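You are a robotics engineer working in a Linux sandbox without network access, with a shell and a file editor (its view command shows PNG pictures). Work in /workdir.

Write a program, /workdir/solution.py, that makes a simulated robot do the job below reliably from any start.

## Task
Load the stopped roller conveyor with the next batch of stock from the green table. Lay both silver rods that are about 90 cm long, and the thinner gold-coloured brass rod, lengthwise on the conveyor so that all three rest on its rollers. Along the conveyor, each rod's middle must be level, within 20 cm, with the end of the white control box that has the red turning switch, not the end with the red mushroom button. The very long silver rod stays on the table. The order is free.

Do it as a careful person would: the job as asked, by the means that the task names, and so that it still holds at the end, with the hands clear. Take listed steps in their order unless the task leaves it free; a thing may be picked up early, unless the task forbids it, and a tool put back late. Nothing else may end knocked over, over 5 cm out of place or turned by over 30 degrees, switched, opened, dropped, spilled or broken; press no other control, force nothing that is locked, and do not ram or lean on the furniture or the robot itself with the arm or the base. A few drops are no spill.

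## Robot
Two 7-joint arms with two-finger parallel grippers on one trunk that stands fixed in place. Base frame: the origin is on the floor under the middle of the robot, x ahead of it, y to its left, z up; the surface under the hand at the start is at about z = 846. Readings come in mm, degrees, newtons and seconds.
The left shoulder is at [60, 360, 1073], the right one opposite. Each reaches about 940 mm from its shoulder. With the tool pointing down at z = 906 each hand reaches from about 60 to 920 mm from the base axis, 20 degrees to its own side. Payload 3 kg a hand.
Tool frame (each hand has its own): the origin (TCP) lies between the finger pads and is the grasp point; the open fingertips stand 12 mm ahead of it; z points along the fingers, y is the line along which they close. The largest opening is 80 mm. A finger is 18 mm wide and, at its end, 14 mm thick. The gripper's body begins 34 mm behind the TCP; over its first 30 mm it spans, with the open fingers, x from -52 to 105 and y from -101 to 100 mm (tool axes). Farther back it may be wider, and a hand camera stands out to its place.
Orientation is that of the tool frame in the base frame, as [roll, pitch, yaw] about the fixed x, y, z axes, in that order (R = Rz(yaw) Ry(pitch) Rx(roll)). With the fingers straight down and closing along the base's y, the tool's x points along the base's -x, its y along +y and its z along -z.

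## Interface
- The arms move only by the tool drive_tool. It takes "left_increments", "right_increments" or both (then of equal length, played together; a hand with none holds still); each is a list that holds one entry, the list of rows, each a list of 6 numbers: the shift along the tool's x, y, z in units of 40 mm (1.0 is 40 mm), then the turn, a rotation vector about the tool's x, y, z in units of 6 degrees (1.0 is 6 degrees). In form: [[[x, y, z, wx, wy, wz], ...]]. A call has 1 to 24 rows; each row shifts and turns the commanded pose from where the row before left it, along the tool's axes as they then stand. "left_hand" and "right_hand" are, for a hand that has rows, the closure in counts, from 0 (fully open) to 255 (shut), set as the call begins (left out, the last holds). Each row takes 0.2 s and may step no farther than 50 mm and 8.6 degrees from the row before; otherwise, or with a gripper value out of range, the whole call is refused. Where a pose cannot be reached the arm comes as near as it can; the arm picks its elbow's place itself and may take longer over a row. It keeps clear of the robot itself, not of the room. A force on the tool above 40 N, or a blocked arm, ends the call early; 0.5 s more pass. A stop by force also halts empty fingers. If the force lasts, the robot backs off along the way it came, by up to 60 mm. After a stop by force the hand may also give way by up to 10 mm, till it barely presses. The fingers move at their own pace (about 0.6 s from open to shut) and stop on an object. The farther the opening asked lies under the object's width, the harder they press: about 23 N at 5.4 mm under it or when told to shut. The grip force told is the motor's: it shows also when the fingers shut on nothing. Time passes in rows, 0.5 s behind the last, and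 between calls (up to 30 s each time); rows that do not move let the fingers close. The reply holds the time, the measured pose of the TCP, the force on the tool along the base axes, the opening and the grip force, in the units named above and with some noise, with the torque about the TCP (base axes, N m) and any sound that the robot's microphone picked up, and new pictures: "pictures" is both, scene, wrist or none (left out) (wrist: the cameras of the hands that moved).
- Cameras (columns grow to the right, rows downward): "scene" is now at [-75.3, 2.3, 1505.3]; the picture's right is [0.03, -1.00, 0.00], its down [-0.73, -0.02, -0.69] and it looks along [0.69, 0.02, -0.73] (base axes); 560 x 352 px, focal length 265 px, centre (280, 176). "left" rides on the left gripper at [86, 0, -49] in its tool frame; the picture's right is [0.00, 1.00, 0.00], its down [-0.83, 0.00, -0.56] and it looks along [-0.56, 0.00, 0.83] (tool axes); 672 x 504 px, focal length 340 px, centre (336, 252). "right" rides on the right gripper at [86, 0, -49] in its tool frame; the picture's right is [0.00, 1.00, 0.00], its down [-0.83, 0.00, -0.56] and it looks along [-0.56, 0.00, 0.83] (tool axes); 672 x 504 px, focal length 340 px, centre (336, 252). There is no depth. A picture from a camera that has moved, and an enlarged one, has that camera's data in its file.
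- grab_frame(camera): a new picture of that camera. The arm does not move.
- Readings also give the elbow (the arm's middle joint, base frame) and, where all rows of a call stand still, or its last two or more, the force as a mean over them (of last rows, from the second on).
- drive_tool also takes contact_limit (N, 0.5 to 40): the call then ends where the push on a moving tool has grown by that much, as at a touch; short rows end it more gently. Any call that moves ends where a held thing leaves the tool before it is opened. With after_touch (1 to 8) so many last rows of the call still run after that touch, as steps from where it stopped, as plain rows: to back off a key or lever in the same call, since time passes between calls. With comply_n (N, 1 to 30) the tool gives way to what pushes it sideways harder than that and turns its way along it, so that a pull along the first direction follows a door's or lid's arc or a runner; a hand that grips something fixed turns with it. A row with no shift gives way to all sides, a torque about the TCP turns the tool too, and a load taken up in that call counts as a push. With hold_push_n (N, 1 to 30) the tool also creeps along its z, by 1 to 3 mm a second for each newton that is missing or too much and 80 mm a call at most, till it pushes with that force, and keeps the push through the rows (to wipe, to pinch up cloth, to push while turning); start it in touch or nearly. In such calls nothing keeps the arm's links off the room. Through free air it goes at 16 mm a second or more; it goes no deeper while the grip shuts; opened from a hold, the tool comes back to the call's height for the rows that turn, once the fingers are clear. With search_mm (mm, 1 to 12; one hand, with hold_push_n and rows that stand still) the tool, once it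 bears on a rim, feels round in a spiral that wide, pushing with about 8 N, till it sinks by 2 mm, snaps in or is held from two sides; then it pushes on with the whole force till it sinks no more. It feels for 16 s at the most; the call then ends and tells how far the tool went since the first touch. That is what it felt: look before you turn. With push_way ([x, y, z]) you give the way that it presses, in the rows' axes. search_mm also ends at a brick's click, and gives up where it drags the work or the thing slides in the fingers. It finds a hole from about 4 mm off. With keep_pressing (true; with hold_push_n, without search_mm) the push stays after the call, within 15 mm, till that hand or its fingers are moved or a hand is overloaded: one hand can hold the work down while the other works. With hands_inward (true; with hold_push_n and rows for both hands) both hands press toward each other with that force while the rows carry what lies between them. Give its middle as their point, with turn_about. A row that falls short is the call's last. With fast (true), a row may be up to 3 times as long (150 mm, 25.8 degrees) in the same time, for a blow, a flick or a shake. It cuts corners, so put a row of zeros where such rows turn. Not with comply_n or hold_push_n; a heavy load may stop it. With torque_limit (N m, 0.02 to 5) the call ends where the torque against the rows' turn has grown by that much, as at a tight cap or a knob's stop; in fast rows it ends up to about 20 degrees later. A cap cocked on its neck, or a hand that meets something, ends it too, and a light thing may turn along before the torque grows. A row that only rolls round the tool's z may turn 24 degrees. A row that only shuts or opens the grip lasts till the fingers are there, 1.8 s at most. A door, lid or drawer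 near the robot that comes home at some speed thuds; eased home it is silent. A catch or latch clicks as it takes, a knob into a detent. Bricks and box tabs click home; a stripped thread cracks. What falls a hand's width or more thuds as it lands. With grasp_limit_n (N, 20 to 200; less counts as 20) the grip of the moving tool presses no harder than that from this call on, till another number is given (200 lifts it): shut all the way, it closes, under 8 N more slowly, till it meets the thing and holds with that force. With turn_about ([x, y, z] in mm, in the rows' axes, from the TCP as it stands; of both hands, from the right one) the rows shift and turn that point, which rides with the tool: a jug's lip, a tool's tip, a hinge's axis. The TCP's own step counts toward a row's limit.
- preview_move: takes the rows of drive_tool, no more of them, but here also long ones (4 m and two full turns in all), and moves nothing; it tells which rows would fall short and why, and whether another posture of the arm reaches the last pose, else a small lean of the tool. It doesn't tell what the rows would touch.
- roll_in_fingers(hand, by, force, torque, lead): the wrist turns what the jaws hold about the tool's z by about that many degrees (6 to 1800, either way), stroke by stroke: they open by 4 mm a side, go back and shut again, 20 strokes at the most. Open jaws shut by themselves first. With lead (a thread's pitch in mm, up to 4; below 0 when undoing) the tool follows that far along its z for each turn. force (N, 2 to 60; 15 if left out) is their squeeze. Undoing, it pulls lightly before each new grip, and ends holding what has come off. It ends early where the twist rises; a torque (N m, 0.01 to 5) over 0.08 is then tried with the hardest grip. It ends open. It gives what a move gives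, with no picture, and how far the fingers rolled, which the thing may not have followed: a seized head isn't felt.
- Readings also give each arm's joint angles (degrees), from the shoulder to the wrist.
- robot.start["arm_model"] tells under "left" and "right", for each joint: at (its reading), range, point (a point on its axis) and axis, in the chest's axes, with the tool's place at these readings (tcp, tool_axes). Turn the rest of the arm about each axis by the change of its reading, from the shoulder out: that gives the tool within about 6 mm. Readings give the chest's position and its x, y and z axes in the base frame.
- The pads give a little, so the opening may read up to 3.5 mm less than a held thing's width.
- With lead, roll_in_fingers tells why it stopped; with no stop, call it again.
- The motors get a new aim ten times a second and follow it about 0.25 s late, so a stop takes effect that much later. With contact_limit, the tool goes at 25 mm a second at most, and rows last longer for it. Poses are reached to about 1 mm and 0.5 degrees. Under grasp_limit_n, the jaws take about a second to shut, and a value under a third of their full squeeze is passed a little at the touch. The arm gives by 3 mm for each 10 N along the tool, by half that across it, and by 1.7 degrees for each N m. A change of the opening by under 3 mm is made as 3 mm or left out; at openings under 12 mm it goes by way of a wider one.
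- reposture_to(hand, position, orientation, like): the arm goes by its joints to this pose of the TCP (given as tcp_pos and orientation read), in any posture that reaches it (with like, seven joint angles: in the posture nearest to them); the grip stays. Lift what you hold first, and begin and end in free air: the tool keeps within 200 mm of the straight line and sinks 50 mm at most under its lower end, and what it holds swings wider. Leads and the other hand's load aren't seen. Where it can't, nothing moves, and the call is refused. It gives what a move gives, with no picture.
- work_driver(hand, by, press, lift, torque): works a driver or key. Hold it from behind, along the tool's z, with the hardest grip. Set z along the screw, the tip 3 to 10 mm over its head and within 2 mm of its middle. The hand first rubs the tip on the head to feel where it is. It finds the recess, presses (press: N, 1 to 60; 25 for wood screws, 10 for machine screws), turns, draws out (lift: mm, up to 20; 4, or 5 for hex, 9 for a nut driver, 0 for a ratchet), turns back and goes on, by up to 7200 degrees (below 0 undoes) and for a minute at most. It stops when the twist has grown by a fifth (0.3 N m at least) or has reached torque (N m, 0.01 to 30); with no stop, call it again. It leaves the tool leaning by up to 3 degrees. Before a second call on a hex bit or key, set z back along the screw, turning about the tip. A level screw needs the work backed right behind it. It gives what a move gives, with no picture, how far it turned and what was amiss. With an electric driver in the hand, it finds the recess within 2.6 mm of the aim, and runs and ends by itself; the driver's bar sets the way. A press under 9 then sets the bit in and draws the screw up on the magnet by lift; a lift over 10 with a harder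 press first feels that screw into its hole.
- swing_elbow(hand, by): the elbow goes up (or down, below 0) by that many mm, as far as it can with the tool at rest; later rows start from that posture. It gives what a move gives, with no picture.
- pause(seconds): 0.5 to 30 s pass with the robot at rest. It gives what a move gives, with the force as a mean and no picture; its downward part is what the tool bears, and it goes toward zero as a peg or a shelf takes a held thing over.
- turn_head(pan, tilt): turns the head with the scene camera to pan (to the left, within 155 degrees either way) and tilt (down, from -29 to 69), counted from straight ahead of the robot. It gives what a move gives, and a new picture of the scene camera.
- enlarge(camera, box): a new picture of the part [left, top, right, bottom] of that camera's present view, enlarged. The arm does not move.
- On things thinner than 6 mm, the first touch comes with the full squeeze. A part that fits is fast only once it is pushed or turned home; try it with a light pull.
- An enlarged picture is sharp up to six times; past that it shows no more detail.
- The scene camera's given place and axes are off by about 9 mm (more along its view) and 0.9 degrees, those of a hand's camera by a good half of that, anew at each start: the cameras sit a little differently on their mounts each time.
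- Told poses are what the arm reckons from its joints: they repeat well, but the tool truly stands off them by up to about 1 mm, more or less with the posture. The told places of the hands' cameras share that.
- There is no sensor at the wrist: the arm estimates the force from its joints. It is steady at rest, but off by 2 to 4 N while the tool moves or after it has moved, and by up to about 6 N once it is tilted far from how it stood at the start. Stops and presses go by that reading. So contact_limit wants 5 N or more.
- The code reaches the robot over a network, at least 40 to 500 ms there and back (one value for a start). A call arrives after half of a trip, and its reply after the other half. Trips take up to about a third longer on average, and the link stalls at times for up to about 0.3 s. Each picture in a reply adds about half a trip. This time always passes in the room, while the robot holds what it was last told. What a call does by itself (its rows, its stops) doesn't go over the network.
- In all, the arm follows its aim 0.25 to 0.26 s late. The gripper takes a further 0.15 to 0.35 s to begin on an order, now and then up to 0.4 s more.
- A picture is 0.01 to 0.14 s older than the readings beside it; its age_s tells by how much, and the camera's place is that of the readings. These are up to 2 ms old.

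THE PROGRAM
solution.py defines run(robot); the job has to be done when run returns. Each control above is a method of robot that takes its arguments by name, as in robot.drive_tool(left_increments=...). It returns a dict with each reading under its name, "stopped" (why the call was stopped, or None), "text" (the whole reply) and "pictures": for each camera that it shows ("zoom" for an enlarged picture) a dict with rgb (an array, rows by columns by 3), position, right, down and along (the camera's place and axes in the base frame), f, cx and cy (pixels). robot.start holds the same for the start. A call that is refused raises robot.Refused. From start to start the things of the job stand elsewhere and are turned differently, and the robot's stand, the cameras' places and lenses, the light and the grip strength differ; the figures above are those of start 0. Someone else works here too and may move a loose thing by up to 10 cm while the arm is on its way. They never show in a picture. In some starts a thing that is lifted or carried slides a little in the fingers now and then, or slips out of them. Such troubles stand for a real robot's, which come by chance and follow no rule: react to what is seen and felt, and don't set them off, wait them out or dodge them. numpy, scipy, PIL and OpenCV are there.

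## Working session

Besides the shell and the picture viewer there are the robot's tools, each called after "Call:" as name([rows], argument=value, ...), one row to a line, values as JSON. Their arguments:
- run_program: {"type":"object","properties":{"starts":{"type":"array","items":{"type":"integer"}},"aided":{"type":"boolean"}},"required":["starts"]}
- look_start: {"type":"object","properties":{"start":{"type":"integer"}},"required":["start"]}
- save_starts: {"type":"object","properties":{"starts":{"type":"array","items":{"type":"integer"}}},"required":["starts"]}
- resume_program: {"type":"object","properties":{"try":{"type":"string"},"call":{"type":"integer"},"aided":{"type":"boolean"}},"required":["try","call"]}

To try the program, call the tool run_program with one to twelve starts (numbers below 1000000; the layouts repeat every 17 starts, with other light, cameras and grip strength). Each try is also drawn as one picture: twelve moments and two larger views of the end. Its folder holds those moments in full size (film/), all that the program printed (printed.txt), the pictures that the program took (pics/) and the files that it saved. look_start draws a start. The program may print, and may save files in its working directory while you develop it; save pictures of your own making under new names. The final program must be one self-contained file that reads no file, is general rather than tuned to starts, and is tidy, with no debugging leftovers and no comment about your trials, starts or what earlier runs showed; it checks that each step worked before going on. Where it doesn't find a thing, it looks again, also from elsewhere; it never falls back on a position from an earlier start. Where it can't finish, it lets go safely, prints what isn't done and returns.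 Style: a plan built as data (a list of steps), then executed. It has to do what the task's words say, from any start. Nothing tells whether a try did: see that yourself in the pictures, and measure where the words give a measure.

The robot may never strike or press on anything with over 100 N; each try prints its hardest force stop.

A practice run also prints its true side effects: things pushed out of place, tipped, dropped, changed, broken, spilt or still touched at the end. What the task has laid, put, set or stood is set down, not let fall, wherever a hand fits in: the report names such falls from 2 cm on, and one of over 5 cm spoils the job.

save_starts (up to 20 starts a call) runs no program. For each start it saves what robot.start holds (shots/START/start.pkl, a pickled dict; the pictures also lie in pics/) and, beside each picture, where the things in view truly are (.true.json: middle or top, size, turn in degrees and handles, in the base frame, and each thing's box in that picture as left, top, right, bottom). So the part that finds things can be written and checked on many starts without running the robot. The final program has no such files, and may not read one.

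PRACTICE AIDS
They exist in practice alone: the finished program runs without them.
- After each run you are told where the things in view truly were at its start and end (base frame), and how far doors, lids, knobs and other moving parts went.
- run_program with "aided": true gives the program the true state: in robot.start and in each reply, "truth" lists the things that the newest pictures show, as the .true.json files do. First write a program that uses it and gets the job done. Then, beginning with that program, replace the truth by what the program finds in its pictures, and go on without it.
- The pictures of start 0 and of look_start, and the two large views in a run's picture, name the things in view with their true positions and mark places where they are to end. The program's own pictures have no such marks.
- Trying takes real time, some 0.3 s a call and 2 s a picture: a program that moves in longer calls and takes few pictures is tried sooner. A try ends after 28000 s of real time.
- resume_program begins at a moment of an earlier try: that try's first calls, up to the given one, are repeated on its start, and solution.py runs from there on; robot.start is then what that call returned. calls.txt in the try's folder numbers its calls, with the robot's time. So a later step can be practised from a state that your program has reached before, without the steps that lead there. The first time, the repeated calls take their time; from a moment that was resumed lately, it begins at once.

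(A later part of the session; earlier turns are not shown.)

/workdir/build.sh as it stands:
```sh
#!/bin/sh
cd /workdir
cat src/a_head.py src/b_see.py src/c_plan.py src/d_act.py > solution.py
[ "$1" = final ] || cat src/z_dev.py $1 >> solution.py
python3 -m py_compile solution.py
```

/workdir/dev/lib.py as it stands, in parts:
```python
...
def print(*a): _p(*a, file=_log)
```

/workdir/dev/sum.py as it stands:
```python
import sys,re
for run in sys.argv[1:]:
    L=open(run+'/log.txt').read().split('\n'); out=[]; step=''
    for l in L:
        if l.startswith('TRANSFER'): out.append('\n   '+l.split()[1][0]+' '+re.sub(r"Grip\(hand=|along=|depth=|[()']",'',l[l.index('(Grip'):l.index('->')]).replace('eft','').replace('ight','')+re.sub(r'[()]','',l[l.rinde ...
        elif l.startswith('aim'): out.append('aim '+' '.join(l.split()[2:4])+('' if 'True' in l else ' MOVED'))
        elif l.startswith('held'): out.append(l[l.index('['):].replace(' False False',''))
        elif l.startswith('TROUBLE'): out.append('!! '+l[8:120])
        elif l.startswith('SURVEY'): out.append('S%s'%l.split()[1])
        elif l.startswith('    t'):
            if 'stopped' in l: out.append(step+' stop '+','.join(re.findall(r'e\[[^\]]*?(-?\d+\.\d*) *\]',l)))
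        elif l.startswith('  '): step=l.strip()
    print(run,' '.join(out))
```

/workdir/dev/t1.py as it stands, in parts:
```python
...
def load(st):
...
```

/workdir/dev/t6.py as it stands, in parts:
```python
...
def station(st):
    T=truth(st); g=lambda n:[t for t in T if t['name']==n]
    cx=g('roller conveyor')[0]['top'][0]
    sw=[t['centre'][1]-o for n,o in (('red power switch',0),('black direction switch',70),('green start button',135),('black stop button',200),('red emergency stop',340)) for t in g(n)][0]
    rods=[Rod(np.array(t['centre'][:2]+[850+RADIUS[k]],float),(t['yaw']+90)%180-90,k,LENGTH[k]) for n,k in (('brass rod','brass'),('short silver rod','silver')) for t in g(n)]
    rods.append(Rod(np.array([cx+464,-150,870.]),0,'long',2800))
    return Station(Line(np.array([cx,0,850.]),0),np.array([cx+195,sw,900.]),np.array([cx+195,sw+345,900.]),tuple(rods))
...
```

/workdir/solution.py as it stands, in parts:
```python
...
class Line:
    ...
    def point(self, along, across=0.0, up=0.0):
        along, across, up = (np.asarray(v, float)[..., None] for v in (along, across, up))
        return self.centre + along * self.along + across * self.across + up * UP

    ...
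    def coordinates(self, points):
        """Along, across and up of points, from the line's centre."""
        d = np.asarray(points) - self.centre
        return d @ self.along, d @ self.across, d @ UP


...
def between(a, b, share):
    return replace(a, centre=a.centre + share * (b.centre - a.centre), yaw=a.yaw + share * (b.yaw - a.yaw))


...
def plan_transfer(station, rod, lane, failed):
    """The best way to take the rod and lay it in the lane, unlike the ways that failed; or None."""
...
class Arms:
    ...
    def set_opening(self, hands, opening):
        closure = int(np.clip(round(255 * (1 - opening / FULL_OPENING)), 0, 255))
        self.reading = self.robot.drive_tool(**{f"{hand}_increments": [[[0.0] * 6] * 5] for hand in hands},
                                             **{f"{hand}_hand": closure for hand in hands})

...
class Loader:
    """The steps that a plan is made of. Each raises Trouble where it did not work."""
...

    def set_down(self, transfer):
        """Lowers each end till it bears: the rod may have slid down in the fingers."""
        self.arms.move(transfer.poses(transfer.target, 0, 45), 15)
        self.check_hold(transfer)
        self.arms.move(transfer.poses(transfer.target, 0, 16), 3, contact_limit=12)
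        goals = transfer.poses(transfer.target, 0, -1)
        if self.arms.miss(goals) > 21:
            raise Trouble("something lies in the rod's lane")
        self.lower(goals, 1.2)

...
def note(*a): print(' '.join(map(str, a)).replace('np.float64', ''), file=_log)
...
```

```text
truly, at the start (base frame, mm): short silver rod middle [730.0, 190.0, 870.0], turned 0.0 degrees; roller conveyor top [425.0, -100.0, 850.0], turned 0.0 degrees; short silver rod middle [815.0, 190.0, 870.0], turned 0.0 degrees; brass rod middle [592.0, -228.0, 862.0], turned 6.0 degrees; red power switch middle [620.0, 245.0, 911.0], turned to 90.0 degrees (shut 0.0, open 90.0); black direction switch middle [620.0, 315.0, 912.0], turned to 0.0 degrees (shut 0.0, open 60.0); green start button middle [620.0, 380.0, 906.0], slid to -0.0 (shut 0.0, open 5.0); conveyor roller middle [425.0, -236.0, 825.0], turned to 0.0 degrees (shut 0.0, open 360.0); black stop button middle [620.0, 445.0, 906.0], slid to -0.0 (shut 0.0, open 5.0); conveyor roller middle [425.0, -38.0, 825.0], turned to 0.0 degrees (shut 0.0, open 360.0); conveyor roller middle [425.0, -434.0, 825.0], turned to 0.0 degrees (shut 0.0, open 360.0); blue index button middle [620.0, 515.0, 906.0], slid to -0.0 (shut 0.0, open 5.0); conveyor roller middle [425.0, 159.0, 825.0], turned to 0.0 degrees (shut 0.0, open 360.0); conveyor roller middle [425.0, 357.0, 825.0], turned to 0.0 degrees (shut 0.0, open 360.0)
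truly, at the end (base frame, mm): short silver rod middle [478.0, 191.0, 870.0], turned 0.0 degrees; roller conveyor top [425.0, -100.0, 850.0], turned 0.0 degrees; short silver rod middle [417.0, 196.0, 870.0], turned 0.0 degrees; brass rod middle [365.0, 195.0, 862.0], turned 0.0 degrees; black stop button middle [620.0, 445.0, 906.0], slid to -0.0 (shut 0.0, open 5.0); blue index button middle [620.0, 515.0, 906.0], slid to -0.0 (shut 0.0, open 5.0); green start button middle [620.0, 380.0, 906.0], slid to -0.0 (shut 0.0, open 5.0); black direction switch middle [620.0, 315.0, 912.0], turned to 0.0 degrees (shut 0.0, open 60.0); conveyor roller middle [425.0, -434.0, 825.0], turned to 0.0 degrees (shut 0.0, open 360.0); conveyor roller middle [425.0, 555.0, 825.0], turned to 0.0 degrees (shut 0.0, open 360.0); conveyor roller middle [425.0, 357.0, 825.0], turned to 0.0 degrees (shut 0.0, open 360.0); conveyor roller middle [425.0, -632.0, 825.0], turned to 0.0 degrees (shut 0.0, open 360.0); red power switch middle [620.0, 245.0, 911.0], turned to 90.0 degrees (shut 0.0, open 90.0); conveyor roller middle [425.0, -236.0, 825.0], turned to -0.0 degrees (shut 0.0, open 360.0)
truly, parts that move: red power switch turns from 0 (shut) to 90 (open) degrees: 90 at the start, 90 to 90 on the way, 90 at the end; black direction switch turns from 0 (shut) to 60 (open) degrees: 0 at the start, 0 to 0 on the way, 0 at the end; green start button slides from 0 (shut) to 5 (open) mm: -0 at the start, -0 to -0 on the way, -0 at the end; conveyor roller turns from 0 (shut) to 360 (open) degrees: 0 at the start, -0.2 to 0 on the way, -0 at the end; black stop button slides from 0 (shut) to 5 (open) mm: -0 at the start, -0 to -0 on the way, -0 at the end; conveyor roller turns from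 0 (shut) to 360 (open) degrees: 0 at the start, 0 to 0 on the way, 0 at the end; conveyor roller turns from 0 (shut) to 360 (open) degrees: 0 at the start, 0 to 0 on the way, 0 at the end; blue index button slides from 0 (shut) to 5 (open) mm: -0 at the start, -0 to -0 on the way, -0 at the end
All three rods lie on the conveyor.

start 132: the program ran to its end; ended at 240 s after 96 calls; force stops 0; side effects: none; picture: runs/014_start132/film.png
truly, at the start (base frame, mm): short silver rod middle [780.0, 140.0, 870.0], turned 0.0 degrees; roller conveyor top [475.0, -150.0, 850.0], turned 0.0 degrees; short silver rod middle [879.0, 86.0, 870.0], turned -1.0 degrees; brass rod middle [671.0, -365.0, 862.0], turned 0.0 degrees; red power switch middle [670.0, 195.0, 911.0], turned to 90.0 degrees (shut 0.0, open 90.0); black direction switch middle [670.0, 265.0, 912.0], turned to 0.0 degrees (shut 0.0, open 60.0); green start button middle [670.0, 330.0, 906.0], slid to -0.0 (shut 0.0, open 5.0); conveyor roller middle [475.0, 109.0, 825.0], turned to 0.0 degrees (shut 0.0, open 360.0); black stop button middle [670.0, 395.0, 906.0], slid to -0.0 (shut 0.0, open 5.0); conveyor roller middle [475.0, 307.0, 825.0], turned to 0.0 degrees (shut 0.0, open 360.0); conveyor roller middle [475.0, -286.0, 825.0], turned to 0.0 degrees (shut 0.0, open 360.0); conveyor roller middle [475.0, -88.0, 825.0], turned to 0.0 degrees (shut 0.0, open 360.0); blue index button middle [670.0, 465.0, 906.0], slid to -0.0 (shut 0.0, open 5.0); conveyor roller middle [475.0, -484.0, 825.0], turned to 0.0 degrees (shut 0.0, open 360.0); red emergency stop middle [670.0, 535.0, 927.0], slid to 0.0 (shut 0.0, open 8.0); conveyor roller middle [475.0, 505.0, 825.0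], turned to 0.0 degrees (shut 0.0, open 360.0)
truly, at the end (base frame, mm): short silver rod middle [528.0, 143.0, 870.0], turned 0.0 degrees; roller conveyor top [475.0, -150.0, 850.0], turned 0.0 degrees; short silver rod middle [464.0, 114.0, 870.0], turned 0.0 degrees; brass rod middle [415.0, 144.0, 862.0], turned 0.0 degrees; red emergency stop middle [670.0, 535.0, 927.0], slid to 0.0 (shut 0.0, open 8.0); blue index button middle [670.0, 465.0, 906.0], slid to -0.0 (shut 0.0, open 5.0); conveyor roller middle [475.0, 505.0, 825.0], turned to 0.0 degrees (shut 0.0, open 360.0); conveyor roller middle [475.0, -484.0, 825.0], turned to 0.0 degrees (shut 0.0, open 360.0); black stop button middle [670.0, 395.0, 906.0], slid to -0.0 (shut 0.0, open 5.0); green start button middle [670.0, 330.0, 906.0], slid to -0.0 (shut 0.0, open 5.0); conveyor roller middle [475.0, 307.0, 825.0], turned to 0.0 degrees (shut 0.0, open 360.0); black direction switch middle [670.0, 265.0, 912.0], turned to 0.0 degrees (shut 0.0, open 60.0); conveyor roller middle [475.0, -286.0, 825.0], turned to 0.0 degrees (shut 0.0, open 360.0); conveyor roller middle [475.0, -682.0, 825.0], turned to 0.0 degrees (shut 0.0, open 360.0); conveyor roller middle [475.0, 702.0, 825.0], turned to 0.0 degrees (shut 0.0, open 360.0)
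truly, parts that move: red power switch turns from 0 (shut) to 90 (open) degrees: 90 at the start, 90 to 90 on the way, 90 at the end; black direction switch turns from 0 (shut) to 60 (open) degrees: 0 at the start, 0 to 0 on the way, 0 at the end; green start button slides from 0 (shut) to 5 (open) mm: -0 at the start, -0 to -0 on the way, -0 at the end; conveyor roller turns from 0 (shut) to 360 (open) degrees: 0 at the start, 0 to 0.1 on the way, 0 at the end; black stop button slides from 0 (shut) to 5 (open) mm: -0 at the start, -0 to -0 on the way, -0 at the end; conveyor roller turns from 0 (shut) to 360 (open) degrees: 0 at the start, 0 to 0 on the way, 0 at the end; conveyor roller turns from 0 (shut) to 360 (open) degrees: 0 at the start, 0 to 0 on the way, 0 at the end; conveyor roller turns from 0 (shut) to 360 (open) degrees: 0 at the start, 0 to 0.1 on the way, 0 at the end
All three rods lie on the conveyor.

start 133: the program ran to its end; ended at 247 s after 94 calls; force stops 0; side effects: none; picture: runs/014_start133/film.png
truly, at the start (base frame, mm): short silver rod middle [680.0, 90.0, 870.0], turned 0.0 degrees; roller conveyor top [375.0, -200.0, 850.0], turned 0.0 degrees; short silver rod middle [765.0, 90.0, 870.0], turned 0.0 degrees; brass rod middle [585.0, -343.0, 862.0], turned -176.0 degrees; red power switch middle [570.0, 145.0, 911.0], turned to 90.0 degrees (shut 0.0, open 90.0); black direction switch middle [570.0, 215.0, 912.0], turned to 0.0 degrees (shut 0.0, open 60.0); green start button middle [570.0, 280.0, 906.0], slid to -0.0 (shut 0.0, open 5.0); black stop button middle [570.0, 345.0, 906.0], slid to -0.0 (shut 0.0, open 5.0); conveyor roller middle [375.0, -336.0, 825.0], turned to 0.0 degrees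 (shut 0.0, open 360.0); conveyor roller middle [375.0, 59.0, 825.0], turned to 0.0 degrees (shut 0.0, open 360.0); blue index button middle [570.0, 415.0, 906.0], slid to -0.0 (shut 0.0, open 5.0); conveyor roller middle [375.0, -138.0, 825.0], turned to 0.0 degrees (shut 0.0, open 360.0); conveyor roller middle [375.0, -534.0, 825.0], turned to 0.0 degrees (shut 0.0, open 360.0); conveyor roller middle [375.0, 257.0, 825.0], turned to 0.0 degrees (shut 0.0, open 360.0); long silver rod middle [840.0, -200.0, 870.0], turned 0.0 degrees; red emergency stop middle [570.0, 485.0, 927.0], slid to 0.0 (shut 0.0, open 8.0)
truly, at the end (base frame, mm): short silver rod middle [429.0, 92.0, 870.0], turned 0.0 degrees; roller conveyor top [375.0, -200.0, 850.0], turned 0.0 degrees; short silver rod middle [366.0, 1.0, 870.0], turned 0.0 degrees; brass rod middle [315.0, 91.0, 862.0], turned 180.0 degrees; red emergency stop middle [570.0, 485.0, 927.0], slid to 0.0 (shut 0.0, open 8.0); blue index button middle [570.0, 415.0, 906.0], slid to -0.0 (shut 0.0, open 5.0); black stop button middle [570.0, 345.0, 906.0], slid to -0.0 (shut 0.0, open 5.0); green start button middle [570.0, 280.0, 906.0], slid to -0.0 (shut 0.0, open 5.0); conveyor roller middle [375.0, 455.0, 825.0], turned to -0.0 degrees (shut 0.0, open 360.0); conveyor roller middle [375.0, -534.0, 825.0], turned to 0.0 degrees (shut 0.0, open 360.0); black direction switch middle [570.0, 215.0, 912.0], turned to 0.0 degrees (shut 0.0, open 60.0); conveyor roller middle [375.0, -336.0, 825.0], turned to 0.1 degrees (shut 0.0, open 360.0); conveyor roller middle [375.0, 652.0, 825.0], turned to 0.0 degrees (shut 0.0, open 360.0); conveyor roller middle [375.0, 257.0, 825.0], turned to 0.1 degrees (shut 0.0, open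 360.0)
truly, parts that move: red power switch turns from 0 (shut) to 90 (open) degrees: 90 at the start, 90 to 90 on the way, 90 at the end; black direction switch turns from 0 (shut) to 60 (open) degrees: 0 at the start, 0 to 0 on the way, 0 at the end; green start button slides from 0 (shut) to 5 (open) mm: -0 at the start, -0 to -0 on the way, -0 at the end; black stop button slides from 0 (shut) to 5 (open) mm: -0 at the start, -0 to -0 on the way, -0 at the end; conveyor roller turns from 0 (shut) to 360 (open) degrees: 0 at the start, 0 to 0.2 on the way, 0.1 at the end; conveyor roller turns from 0 (shut) to 360 (open) degrees: 0 at the start, 0 to 0.6 on the way, 0.6 at the end; blue index button slides from 0 (shut) to 5 (open) mm: -0 at the start, -0 to -0 on the way, -0 at the end; conveyor roller turns from 0 (shut) to 360 (open) degrees: 0 at the start, 0 to 0.1 on the way, 0 at the end
All three rods lie on the conveyor.

start 134: the program ran to its end; ended at 244 s after 96 calls; force stops 0; side effects: none; picture: runs/014_start134/film.png
truly, at the start (base frame, mm): short silver rod middle [730.0, 90.0, 870.0], turned 0.0 degrees; roller conveyor top [425.0, -200.0, 850.0], turned 0.0 degrees; short silver rod middle [815.0, 90.0, 870.0], turned 0.0 degrees; brass rod middle [661.0, -496.0, 862.0], turned -1.0 degrees; red emergency stop middle [620.0, 485.0, 927.0], slid to 0.0 (shut 0.0, open 8.0); conveyor roller middle [425.0, 652.0, 825.0], turned to 0.0 degrees (shut 0.0, open 360.0); conveyor roller middle [425.0, 455.0, 825.0], turned to 0.0 degrees (shut 0.0, open 360.0); rubber stamp middle [600.0, 680.0, 889.0], turned 90.0 degrees; conveyor roller middle [425.0, -336.0, 825.0], turned to 0.0 degrees (shut 0.0,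 open 360.0); blue index button middle [620.0, 415.0, 906.0], slid to -0.0 (shut 0.0, open 5.0); conveyor roller middle [425.0, -534.0, 825.0], turned to 0.0 degrees (shut 0.0, open 360.0); black stop button middle [620.0, 345.0, 906.0], slid to -0.0 (shut 0.0, open 5.0); conveyor roller middle [425.0, -138.0, 825.0], turned to 0.0 degrees (shut 0.0, open 360.0); conveyor roller middle [425.0, 850.0, 825.0], turned to 0.0 degrees (shut 0.0, open 360.0); green start button middle [620.0, 280.0, 906.0], slid to -0.0 (shut 0.0, open 5.0); conveyor roller middle [425.0, 257.0, 825.0], turned to 0.0 degrees (shut 0.0, open 360.0)
truly, at the end (base frame, mm): short silver rod middle [480.0, 96.0, 870.0], turned 0.0 degrees; roller conveyor top [425.0, -200.0, 850.0], turned 0.0 degrees; short silver rod middle [417.0, 36.0, 870.0], turned 0.0 degrees; brass rod middle [364.0, 92.0, 862.0], turned 0.0 degrees; red emergency stop middle [620.0, 485.0, 927.0], slid to 0.0 (shut 0.0, open 8.0); blue index button middle [620.0, 415.0, 906.0], slid to -0.0 (shut 0.0, open 5.0); black stop button middle [620.0, 345.0, 906.0], slid to -0.0 (shut 0.0, open 5.0); conveyor roller middle [425.0, 455.0, 825.0], turned to -0.0 degrees (shut 0.0, open 360.0); conveyor roller middle [425.0, -534.0, 825.0], turned to 0.0 degrees (shut 0.0, open 360.0); green start button middle [620.0, 280.0, 906.0], slid to -0.0 (shut 0.0, open 5.0); conveyor roller middle [425.0, -336.0, 825.0], turned to -0.0 degrees (shut 0.0, open 360.0); rubber stamp middle [600.0, 680.0, 889.0], turned 90.0 degrees; conveyor roller middle [425.0, 652.0, 825.0], turned to 0.0 degrees (shut 0.0, open 360.0); black direction switch middle [620.0, 215.0, 912.0], turned to 0.0 degrees (shut 0.0, open 60.0); conveyor roller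 middle [425.0, 257.0, 825.0], turned to 0.0 degrees (shut 0.0, open 360.0)
truly, parts that move: red emergency stop slides from 0 (shut) to 8 (open) mm: 0 at the start, 0 to 0 on the way, 0 at the end; conveyor roller turns from 0 (shut) to 360 (open) degrees: 0 at the start, 0 to 0 on the way, 0 at the end; conveyor roller turns from 0 (shut) to 360 (open) degrees: 0 at the start, 0 to 0 on the way, -0 at the end; conveyor roller turns from 0 (shut) to 360 (open) degrees: 0 at the start, 0 to 0 on the way, -0 at the end; blue index button slides from 0 (shut) to 5 (open) mm: -0 at the start, -0 to -0 on the way, -0 at the end; conveyor roller turns from 0 (shut) to 360 (open) degrees: 0 at the start, 0 to 0 on the way, 0 at the end; black stop button slides from 0 (shut) to 5 (open) mm: -0 at the start, -0 to -0 on the way, -0 at the end; conveyor roller turns from 0 (shut) to 360 (open) degrees: 0 at the start, 0 to 0 on the way, 0 at the end
All three rods lie on the conveyor.

start 135: the program ran to its end; ended at 211 s after 95 calls; force stops 0; side effects: none; picture: runs/014_start135/film.png
truly, at the start (base frame, mm): short silver rod middle [730.0, 140.0, 870.0], turned 0.0 degrees; roller conveyor top [425.0, -150.0, 850.0], turned 0.0 degrees; short silver rod middle [815.0, 140.0, 870.0], turned 0.0 degrees; brass rod middle [616.0, -271.0, 862.0], turned 170.0 degrees; red power switch middle [620.0, 195.0, 911.0], turned to 90.0 degrees (shut 0.0, open 90.0); conveyor roller middle [425.0, -286.0, 825.0], turned to 0.0 degrees (shut 0.0, open 360.0); black direction switch middle [620.0, 265.0, 912.0], turned to 0.0 degrees (shut 0.0, open 60.0); green start button middle [620.0, 330.0, 906.0], slid to -0.0 (shut 0.0, open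 5.0); conveyor roller middle [425.0, -88.0, 825.0], turned to 0.0 degrees (shut 0.0, open 360.0); conveyor roller middle [425.0, -484.0, 825.0], turned to 0.0 degrees (shut 0.0, open 360.0); black stop button middle [620.0, 395.0, 906.0], slid to -0.0 (shut 0.0, open 5.0); conveyor roller middle [425.0, 109.0, 825.0], turned to 0.0 degrees (shut 0.0, open 360.0); conveyor roller middle [425.0, 307.0, 825.0], turned to 0.0 degrees (shut 0.0, open 360.0)
truly, at the end (base frame, mm): short silver rod middle [477.0, 135.0, 870.0], turned 0.0 degrees; roller conveyor top [425.0, -150.0, 850.0], turned 0.0 degrees; short silver rod middle [417.0, 77.0, 870.0], turned 0.0 degrees; brass rod middle [364.0, 138.0, 862.0], turned 180.0 degrees; red emergency stop middle [620.0, 535.0, 927.0], slid to 0.0 (shut 0.0, open 8.0); green start button middle [620.0, 330.0, 906.0], slid to -0.0 (shut 0.0, open 5.0); conveyor roller middle [425.0, 505.0, 825.0], turned to 0.1 degrees (shut 0.0, open 360.0); conveyor roller middle [425.0, -484.0, 825.0], turned to 0.0 degrees (shut 0.0, open 360.0); black direction switch middle [620.0, 265.0, 912.0], turned to 0.0 degrees (shut 0.0, open 60.0); conveyor roller middle [425.0, 307.0, 825.0], turned to 0.0 degrees (shut 0.0, open 360.0); conveyor roller middle [425.0, -286.0, 825.0], turned to 0.2 degrees (shut 0.0, open 360.0); conveyor roller middle [425.0, -682.0, 825.0], turned to 0.0 degrees (shut 0.0, open 360.0); rubber stamp middle [600.0, 730.0, 889.0], turned 90.0 degrees; conveyor roller middle [425.0, 702.0, 825.0], turned to 0.0 degrees (shut 0.0, open 360.0); red power switch middle [620.0, 195.0, 911.0], turned to 90.0 degrees (shut 0.0, open 90.0)
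truly, parts that move: red power switch turns from 0 (shut) to 90 (open) degrees: 90 at the start, 90 to 90 on the way, 90 at the end; conveyor roller turns from 0 (shut) to 360 (open) degrees: 0 at the start, 0 to 0.2 on the way, 0.2 at the end; black direction switch turns from 0 (shut) to 60 (open) degrees: 0 at the start, 0 to 0 on the way, 0 at the end; green start button slides from 0 (shut) to 5 (open) mm: -0 at the start, -0 to -0 on the way, -0 at the end; conveyor roller turns from 0 (shut) to 360 (open) degrees: 0 at the start, 0 to 0.1 on the way, 0.1 at the end; conveyor roller turns from 0 (shut) to 360 (open) degrees: 0 at the start, 0 to 0 on the way, 0 at the end; black stop button slides from 0 (shut) to 5 (open) mm: -0 at the start, -0 to -0 on the way, -0 at the end; conveyor roller turns from 0 (shut) to 360 (open) degrees: 0 at the start, 0 to 0.3 on the way, 0.3 at the end
All three rods lie on the conveyor.

start 136: the program ran to its end; ended at 228 s after 95 calls; force stops 0; side effects: none; picture: runs/014_start136/film.png
truly, at the start (base frame, mm): short silver rod middle [800.0, 204.0, 870.0], turned 0.0 degrees; roller conveyor top [475.0, -150.0, 850.0], turned 0.0 degrees; short silver rod middle [865.0, 140.0, 870.0], turned 0.0 degrees; brass rod middle [641.0, -298.0, 862.0], turned 177.0 degrees; black direction switch middle [670.0, 265.0, 912.0], turned to 0.0 degrees (shut 0.0, open 60.0); red power switch middle [670.0, 195.0, 911.0], turned to 90.0 degrees (shut 0.0, open 90.0); green start button middle [670.0, 330.0, 906.0], slid to -0.0 (shut 0.0, open 5.0); conveyor roller middle [475.0, -286.0, 825.0], turned to 0.0 degrees (shut 0.0, open 360.0); black stop button middle [670.0, 395.0, 906.0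], slid to -0.0 (shut 0.0, open 5.0); conveyor roller middle [475.0, 307.0, 825.0], turned to 0.0 degrees (shut 0.0, open 360.0); conveyor roller middle [475.0, 109.0, 825.0], turned to 0.0 degrees (shut 0.0, open 360.0); conveyor roller middle [475.0, -88.0, 825.0], turned to 0.0 degrees (shut 0.0, open 360.0); blue index button middle [670.0, 465.0, 906.0], slid to -0.0 (shut 0.0, open 5.0); conveyor roller middle [475.0, -484.0, 825.0], turned to 0.0 degrees (shut 0.0, open 360.0); red emergency stop middle [670.0, 535.0, 927.0], slid to 0.0 (shut 0.0, open 8.0); conveyor roller middle [475.0, 505.0, 825.0], turned to 0.0 degrees (shut 0.0, open 360.0)
truly, at the end (base frame, mm): short silver rod middle [528.0, 137.0, 870.0], turned 0.0 degrees; roller conveyor top [475.0, -150.0, 850.0], turned 0.0 degrees; short silver rod middle [466.0, 81.0, 870.0], turned 0.0 degrees; brass rod middle [415.0, 141.0, 862.0], turned 180.0 degrees; red emergency stop middle [670.0, 535.0, 927.0], slid to 0.0 (shut 0.0, open 8.0); blue index button middle [670.0, 465.0, 906.0], slid to -0.0 (shut 0.0, open 5.0); conveyor roller middle [475.0, -484.0, 825.0], turned to 0.0 degrees (shut 0.0, open 360.0); conveyor roller middle [475.0, 505.0, 825.0], turned to 0.0 degrees (shut 0.0, open 360.0); black stop button middle [670.0, 395.0, 906.0], slid to -0.0 (shut 0.0, open 5.0); green start button middle [670.0, 330.0, 906.0], slid to -0.0 (shut 0.0, open 5.0); conveyor roller middle [475.0, 307.0, 825.0], turned to 0.0 degrees (shut 0.0, open 360.0); black direction switch middle [670.0, 265.0, 912.0], turned to 0.0 degrees (shut 0.0, open 60.0); conveyor roller middle [475.0, -286.0, 825.0], turned to 0.2 degrees (shut 0.0, open 360.0); conveyor roller middle [475.0, -682.0, 825.0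], turned to 0.0 degrees (shut 0.0, open 360.0); conveyor roller middle [475.0, 702.0, 825.0], turned to 0.0 degrees (shut 0.0, open 360.0)
truly, parts that move: black direction switch turns from 0 (shut) to 60 (open) degrees: 0 at the start, 0 to 0 on the way, 0 at the end; red power switch turns from 0 (shut) to 90 (open) degrees: 90 at the start, 90 to 90 on the way, 90 at the end; green start button slides from 0 (shut) to 5 (open) mm: -0 at the start, -0 to -0 on the way, -0 at the end; conveyor roller turns from 0 (shut) to 360 (open) degrees: 0 at the start, 0 to 0.2 on the way, 0.2 at the end; black stop button slides from 0 (shut) to 5 (open) mm: -0 at the start, -0 to -0 on the way, -0 at the end; conveyor roller turns from 0 (shut) to 360 (open) degrees: 0 at the start, 0 to 0 on the way, 0 at the end; conveyor roller turns from 0 (shut) to 360 (open) degrees: 0 at the start, -0.2 to 0 on the way, -0.2 at the end; conveyor roller turns from 0 (shut) to 360 (open) degrees: 0 at the start, 0 to 0 on the way, -0 at the end
All three rods lie on the conveyor.
```

```bash
cd /workdir && python3 dev/sum.py runs/014* | sed 's/set_down //g' | cut -c1-170; cp solution.py dev/solution_014.py
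```

```text
runs/014_start125 S18 
   b r, 0.0, -1, lean 0 [15.8, 2.9] aim -0.1 -4.0 [-1.5 -2. ] stop 1.4 S29 
   s l, -50.0, 4, r, -375.0, 4 lean 0 [4.0, 3.7, 10.4, 3.7] aim -1.3 0.4 aim -1.3 -0.1 S39 
   s l, 250.0, 2, r, -375.0, 4 lean 0 [12.4, 2.2, 10.3, 1.7] aim -0.9 0.4 aim -1.6 0.5 S49
runs/014_start126 S18 
   b r, 0.0, -1, lean 0 [13.3, 2.9] aim 0.2 -2.8 [-0.8 -0.8] S29 
   s l, -50.0, 4, r, -375.0, 4 lean 0 [4.0, 3.7, 10.4, 3.7] aim -0.2 -0.0 aim -0.3 0.1 S39 
   s l, 250.0, 0, r, -390.0, 4 lean 0 [14.3, 2.8, 10.3, 8.0] aim -0.1 0.6 aim 0.1 0.0 stop 1.5,3.4 stop 2.6 S49
runs/014_start127 S18 
   b r, 0.0, -1, lean 0 [21.5, 2.9] aim -0.5 -2.9 [-0.7 -1.1] stop 3.6 S29 
   s l, -50.0, 4, r, -375.0, 4 lean 0 [4.0, 3.7, 10.1, 3.7] aim -1.3 0.6 aim -0.3 0.1 S39 
   s l, 250.0, 0, r, -375.0, 4 lean 0 [4.0, 1.6, 10.2, 2.1] aim -1.2 0.8 aim -0.3 0.7 S49
runs/014_start128 S18 
   b r, 0.0, -1, lean 0 [21.5, 2.9] aim 0.1 -2.9 [ 0.2 -0.6] stop 3.4 S29 
   s l, -65.0, 4, r, -375.0, 4 lean 0 [4.8, 3.7, 10.3, 3.7] aim -0.6 0.5 aim -0.0 1.5 S39 
   s l, 250.0, 0, r, -375.0, 2 lean 0 [14.1, 2.3, 12.4, 2.3] aim 0.2 0.7 aim 0.2 1.2 stop 3.4,0.5 S49
runs/014_start129 S18 
   b r, 0.0, -4, lean 0 [0.5, 4.3] aim 1.2 -1.9 [1.1 0.5] stop 4.3 S29 
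   s l, -50.0, 4, r, -375.0, 4 lean 0 [4.0, 3.7, 10.4, 3.7] aim -0.5 -0.2 aim 0.2 -0.7 S39 
   s l, 250.0, 0, r, -375.0, 4 lean 0 [14.1, 2.2, 10.3, 10.0] aim -0.2 -0.1 aim -0.0 -0.7 S49
runs/014_start130 S18 
   b r, 0.0, -1, lean 0 [6.8, 2.9] aim 0.3 -3.9 [-0.2 -1.2] S29 
   s l, -50.0, 4, r, -375.0, 4 lean 0 [4.0, 3.7, 10.4, 3.7] aim -0.9 0.6 aim -0.4 -0.2 S39 
   s l, 250.0, 2, r, -390.0, 4 lean 0 [12.4, 1.9, 10.4, 8.0] aim -1.9 0.7 aim -0.8 0.3 stop 2.6,0.8 S49
runs/014_start131 S18 
   b r, 0.0, -1, lean 0 [13.5, 2.9] aim -0.3 -4.1 [-2.9 -2.9] stop 2.8 S29 
   s l, -50.0, 4, r, -375.0, 4 lean 0 [4.0, 3.7, 10.5, 3.7] aim -0.3 -0.5 aim -0.7 -0.4 stop 1.7,1.1 S39 
   s l, 250.0, 2, r, -375.0, 4 lean 0 [12.4, 1.8, 10.4, 1.5] aim -0.5 -0.3 aim -1.1 0.3 stop 1.2,2. S49
runs/014_start132 S18 
   b r, 0.0, -1, lean 0 [10.3, 2.9] aim 0.1 -2.9 [-0.7 -1.2] S29 
   s l, -50.0, 4, r, -375.0, 4 lean 0 [4.0, 3.7, 10.1, 3.7] aim -0.5 -0.3 aim -0.0 -0.8 S39 
   s l, 160.0, 0, r, -390.0, 0 lean 9 [-0.8, 2.7, 9.0, 3.0] aim -0.9 0.8 aim -0.1 0.1 stop 2.8,1.9 stop 1.7 S49
runs/014_start133 S18 
   b r, 0.0, -1, lean 0 [7.7, 2.9] aim 0.2 -3.9 [-2.5 -2.5] stop 2.6 S29 
   s l, -50.0, 4, r, -375.0, 4 lean 0 [4.0, 3.7, 10.4, 3.7] aim -0.9 -0.1 aim 0.0 -0.4 S39 
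   s l, 250.0, 4, r, -375.0, 4 lean 0 [10.5, 1.7, 10.4, 10.0] aim -1.0 0.3 aim -0.5 -0.4 S49
runs/014_start134 S18 
   b r, 0.0, -1, lean 0 [21.7, 2.9] aim 0.0 -3.9 [-2.2 -2.7] stop 3.2 S29 
   s l, -50.0, 4, r, -375.0, 4 lean 0 [4.0, 3.7, 10.4, 3.7] aim 0.1 1.4 aim -0.4 0.0 S39 
   s l, 250.0, 4, r, -390.0, 4 lean 0 [10.4, 2.3, 10.4, 10.0] aim -0.1 0.9 aim -0.1 -1.0 stop 0.9,1.9 S49
runs/014_start135 S18 
   b r, 0.0, -1, lean 0 [8.6, 2.9] aim 2.2 -2.9 [-3.  -2.5] S29 
   s l, -50.0, 4, r, -375.0, 4 lean 0 [3.4, 3.7, 10.4, 3.7] aim -0.5 1.0 aim 0.7 0.7 S39 
   s l, 250.0, 0, r, -375.0, 4 lean 0 [14.3, 2.4, 10.4, 2.9] aim -0.9 0.2 aim 0.6 0.2 stop 3.,1.7 stop 1.6 S49
runs/014_start136 S18 
   b r, 0.0, -1, lean 0 [11.6, 2.9] aim 0.7 -0.8 [1.1 1.5] S29 
   s l, -125.0, 4, r, -375.0, 4 lean 3 [7.0, 3.7, 8.2, 3.7] aim 0.2 -0.3 aim 0.1 2.0 S39 
   s l, 250.0, 2, r, -390.0, 2 lean 6 [17.0, 2.1, 16.3, 12.0] aim 0.1 -0.0 aim -0.6 2.2 stop 5.9,2.6 stop 1.7 S49
```

View /workdir/runs/014_start132/film.png

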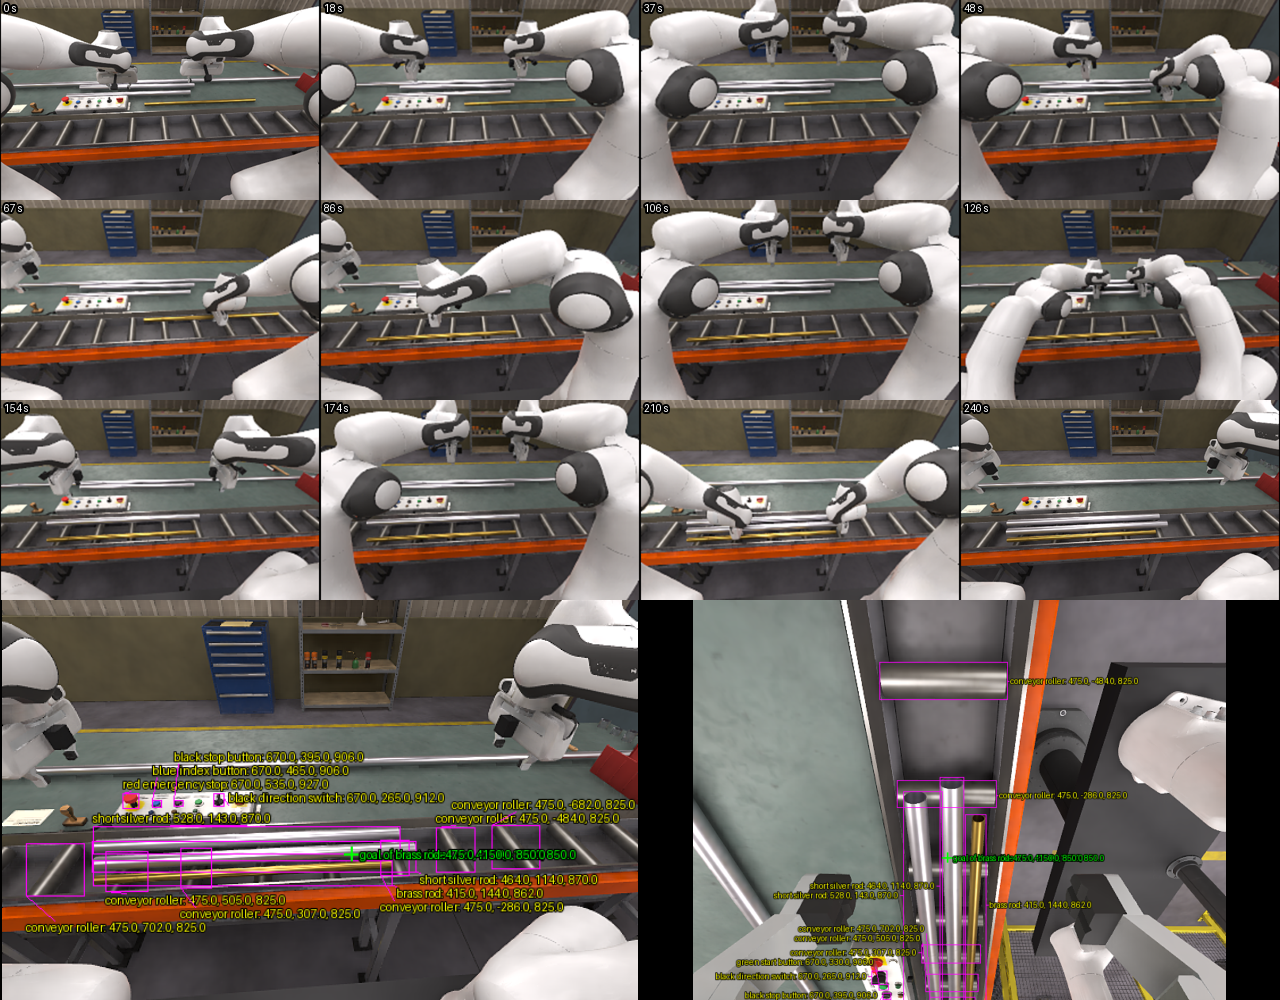

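```bash
cd /workdir && cat > dev/moved.py <<'E'
import sys,re,json,glob,numpy as np
def truth(n):
    T={}
    for f in glob.glob(f'shots/{n}/**/*.true.json',recursive=True):
        for t in json.load(open(f))['things']:
            if 'rod' in t['name']: T[tuple(t['centre'])]=t['name']
    return T
for run in sys.argv[1:]:
    n=int(run.split('start')[1])%17; T=truth(n); worst=[]
    for l in open(run+'/log.txt'):
        if l.startswith('SURVEY'):
            R=re.findall(r'(brass|silver) \[ *(-?[\d.]+) +(-?[\d.]+) *\]',l)
            cx=min(c[0] for c in T)
            d=[min(np.hypot(float(x)-c[0],float(y)-c[1]) for c,nm in T.items() if k in nm) for k,x,y in R]
            worst.append(sorted(round(v) for v in d if v<110))
    print(run,n,worst)
E
python3 dev/moved.py runs/011* runs/012_start1{02,07,10,11,13,15} runs/013* runs/014*
```

```text
runs/011_start101 16 [[0, 4, 5], [0, 5], [0], []]
runs/012_start102 0 [[1, 3, 3], [2, 3], [3], []]
runs/012_start107 5 [[0, 1, 3], [2, 3], [2], []]
runs/012_start110 8 [[0, 2, 7], [0, 2], [2], []]
runs/012_start111 9 [[0, 2, 3], [0, 2], [2], []]
runs/012_start113 11 [[0, 1, 3], [1, 3], [1], []]
runs/012_start115 13 [[0, 3, 6], [3, 6], [3], []]
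runs/013_start112 10 [[5, 5, 6], [2, 5], [2], []]
runs/013_start116 14 [[5, 6, 8], [5, 8], [8], []]
runs/013_start119 0 [[4, 4, 5], [4, 5], [4], []]
runs/013_start120 1 [[1, 1, 3], [1, 3], [0], []]
runs/013_start121 2 [[5, 5, 7], [5, 5], [5], []]
runs/013_start122 3 [[1, 3, 5], [3, 5], [1], []]
runs/013_start123 4 [[1, 2, 3], [1, 1], [1], []]
runs/013_start124 5 [[1, 1, 6], [1, 6], [3], []]
runs/014_start125 6 [[2, 2, 2], [2, 4], [2], []]
runs/014_start126 7 [[0, 1, 3], [0, 3], [0], []]
runs/014_start127 8 [[1, 3, 5], [3, 5], [5], []]
runs/014_start128 9 [[0, 2, 4], [0, 4], [4], []]
runs/014_start129 10 [[5, 6, 7], [5, 6], [6], []]
runs/014_start130 11 [[2, 2, 4], [4, 4], [2], []]
runs/014_start131 12 [[2, 2, 3], [2, 3], [3], []]
runs/014_start132 13 [[2, 3, 5], [2, 8], [3], []]
runs/014_start133 14 [[5, 6, 6], [6, 6], [6], []]
runs/014_start134 15 [[2, 3, 5], [3, 5], [5], []]
runs/014_start135 16 [[5, 6, 7], [5, 7], [5], []]
runs/014_start136 0 [[1, 2, 3], [1, 3], [3], []]
```

```bash
cd /workdir && cat > dev/mkfault.py <<'E'
"""usage: mkfault.py '{layout: fault}' -> dev/fault.py ; fault = ('stale', n, along, across, trust) | ('drop', n, carry#, share, hands)"""
import sys,json,glob
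B={}
for n in range(17):
    for f in glob.glob(f'shots/{n}/**/*.true.json',recursive=True):
        for t in json.load(open(f))['things']:
            if 'brass' in t['name']: B[n]=t['centre'][:2]
open('dev/fault.py','w').write(f'''
_B={B!r}
_F={sys.argv[1]}
_S=dict(n=-1,fault=None,carry=0)
def _inject():
    global next_transfer
    nt, carry, survey = next_transfer, Loader.carry, Loader.survey
    def n(station, failed):
        if _S['n']<0:
            b=[r for r in station.rods if r.kind=='brass'][0]
            _S['fault']=_F.get(min(_B,key=lambda k:np.hypot(*(b.centre[:2]-_B[k])))); note('FAULT',_S['fault'])
        _S['n']+=1; _S['carry']=0; f=_S['fault']; t=nt(station,failed)
        if f and t and f[0]=='stale' and f[1]==_S['n']:
            rod=replace(t.rod,centre=t.rod.point(f[2],f[3]))
            st=replace(station,rods=tuple(rod if r is t.rod else r for r in station.rods))
            t=plan_transfer(st,rod,station.conveyor.coordinates(t.target.centre)[1],[]); t.seen_twice=f[4]
        return t
    def c(self,transfer,place,lean,step):
        f=_S['fault']; _S['carry']+=1
        if f and f[0]=='drop' and f[1]==_S['n'] and f[2]==_S['carry']:
            start=self.trail[-1][0] if self.trail else transfer.rod
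            carry(self,transfer,between(start,place,f[3]),lean,step)
            hands=[g.hand for g in transfer.grips if g.hand[0] in f[4]]
            self.arms.set_opening(hands,transfer.opening+4); self.arms.set_opening(hands,0); note('DROPPED')
            try: carry(self,transfer,place,lean,step)
            finally: self.trail.pop(-1)
        else: carry(self,transfer,place,lean,step)
    def s(self):
        survey(self)
        note('TRUE',*[f"{{t['name'][:7]}} {{t['centre']}} y{{t['yaw']}} t{{t['tilt']}};" for t in self.arms.reading.get('truth',[]) if 'rod' in t['name']])
    next_transfer, Loader.carry, Loader.survey = n, c, s
_inject()
''')
print(len(B))
E
python3 dev/mkfault.py "{0:('stale',0,-70,0,False),1:('stale',0,-35,0,False),2:('stale',0,60,0,True),3:('stale',1,-95,0,False),4:('stale',2,90,0,False),6:('drop',0,1,0.7,'r'),7:('drop',0,2,0.4,'r'),9:('drop',1,1,0.4,'lr')}" && ./build.sh dev/fault.py && grep -n "truth" runs/010_start13/solution.py | head -5
```

```text
17
44:        s.shots.append((cam, r['pictures'][cam], {k: v for k, v in s.last.items() if k not in ('pictures', 'text')}, r.get('truth')))
53:    T = robot.start['truth']
```

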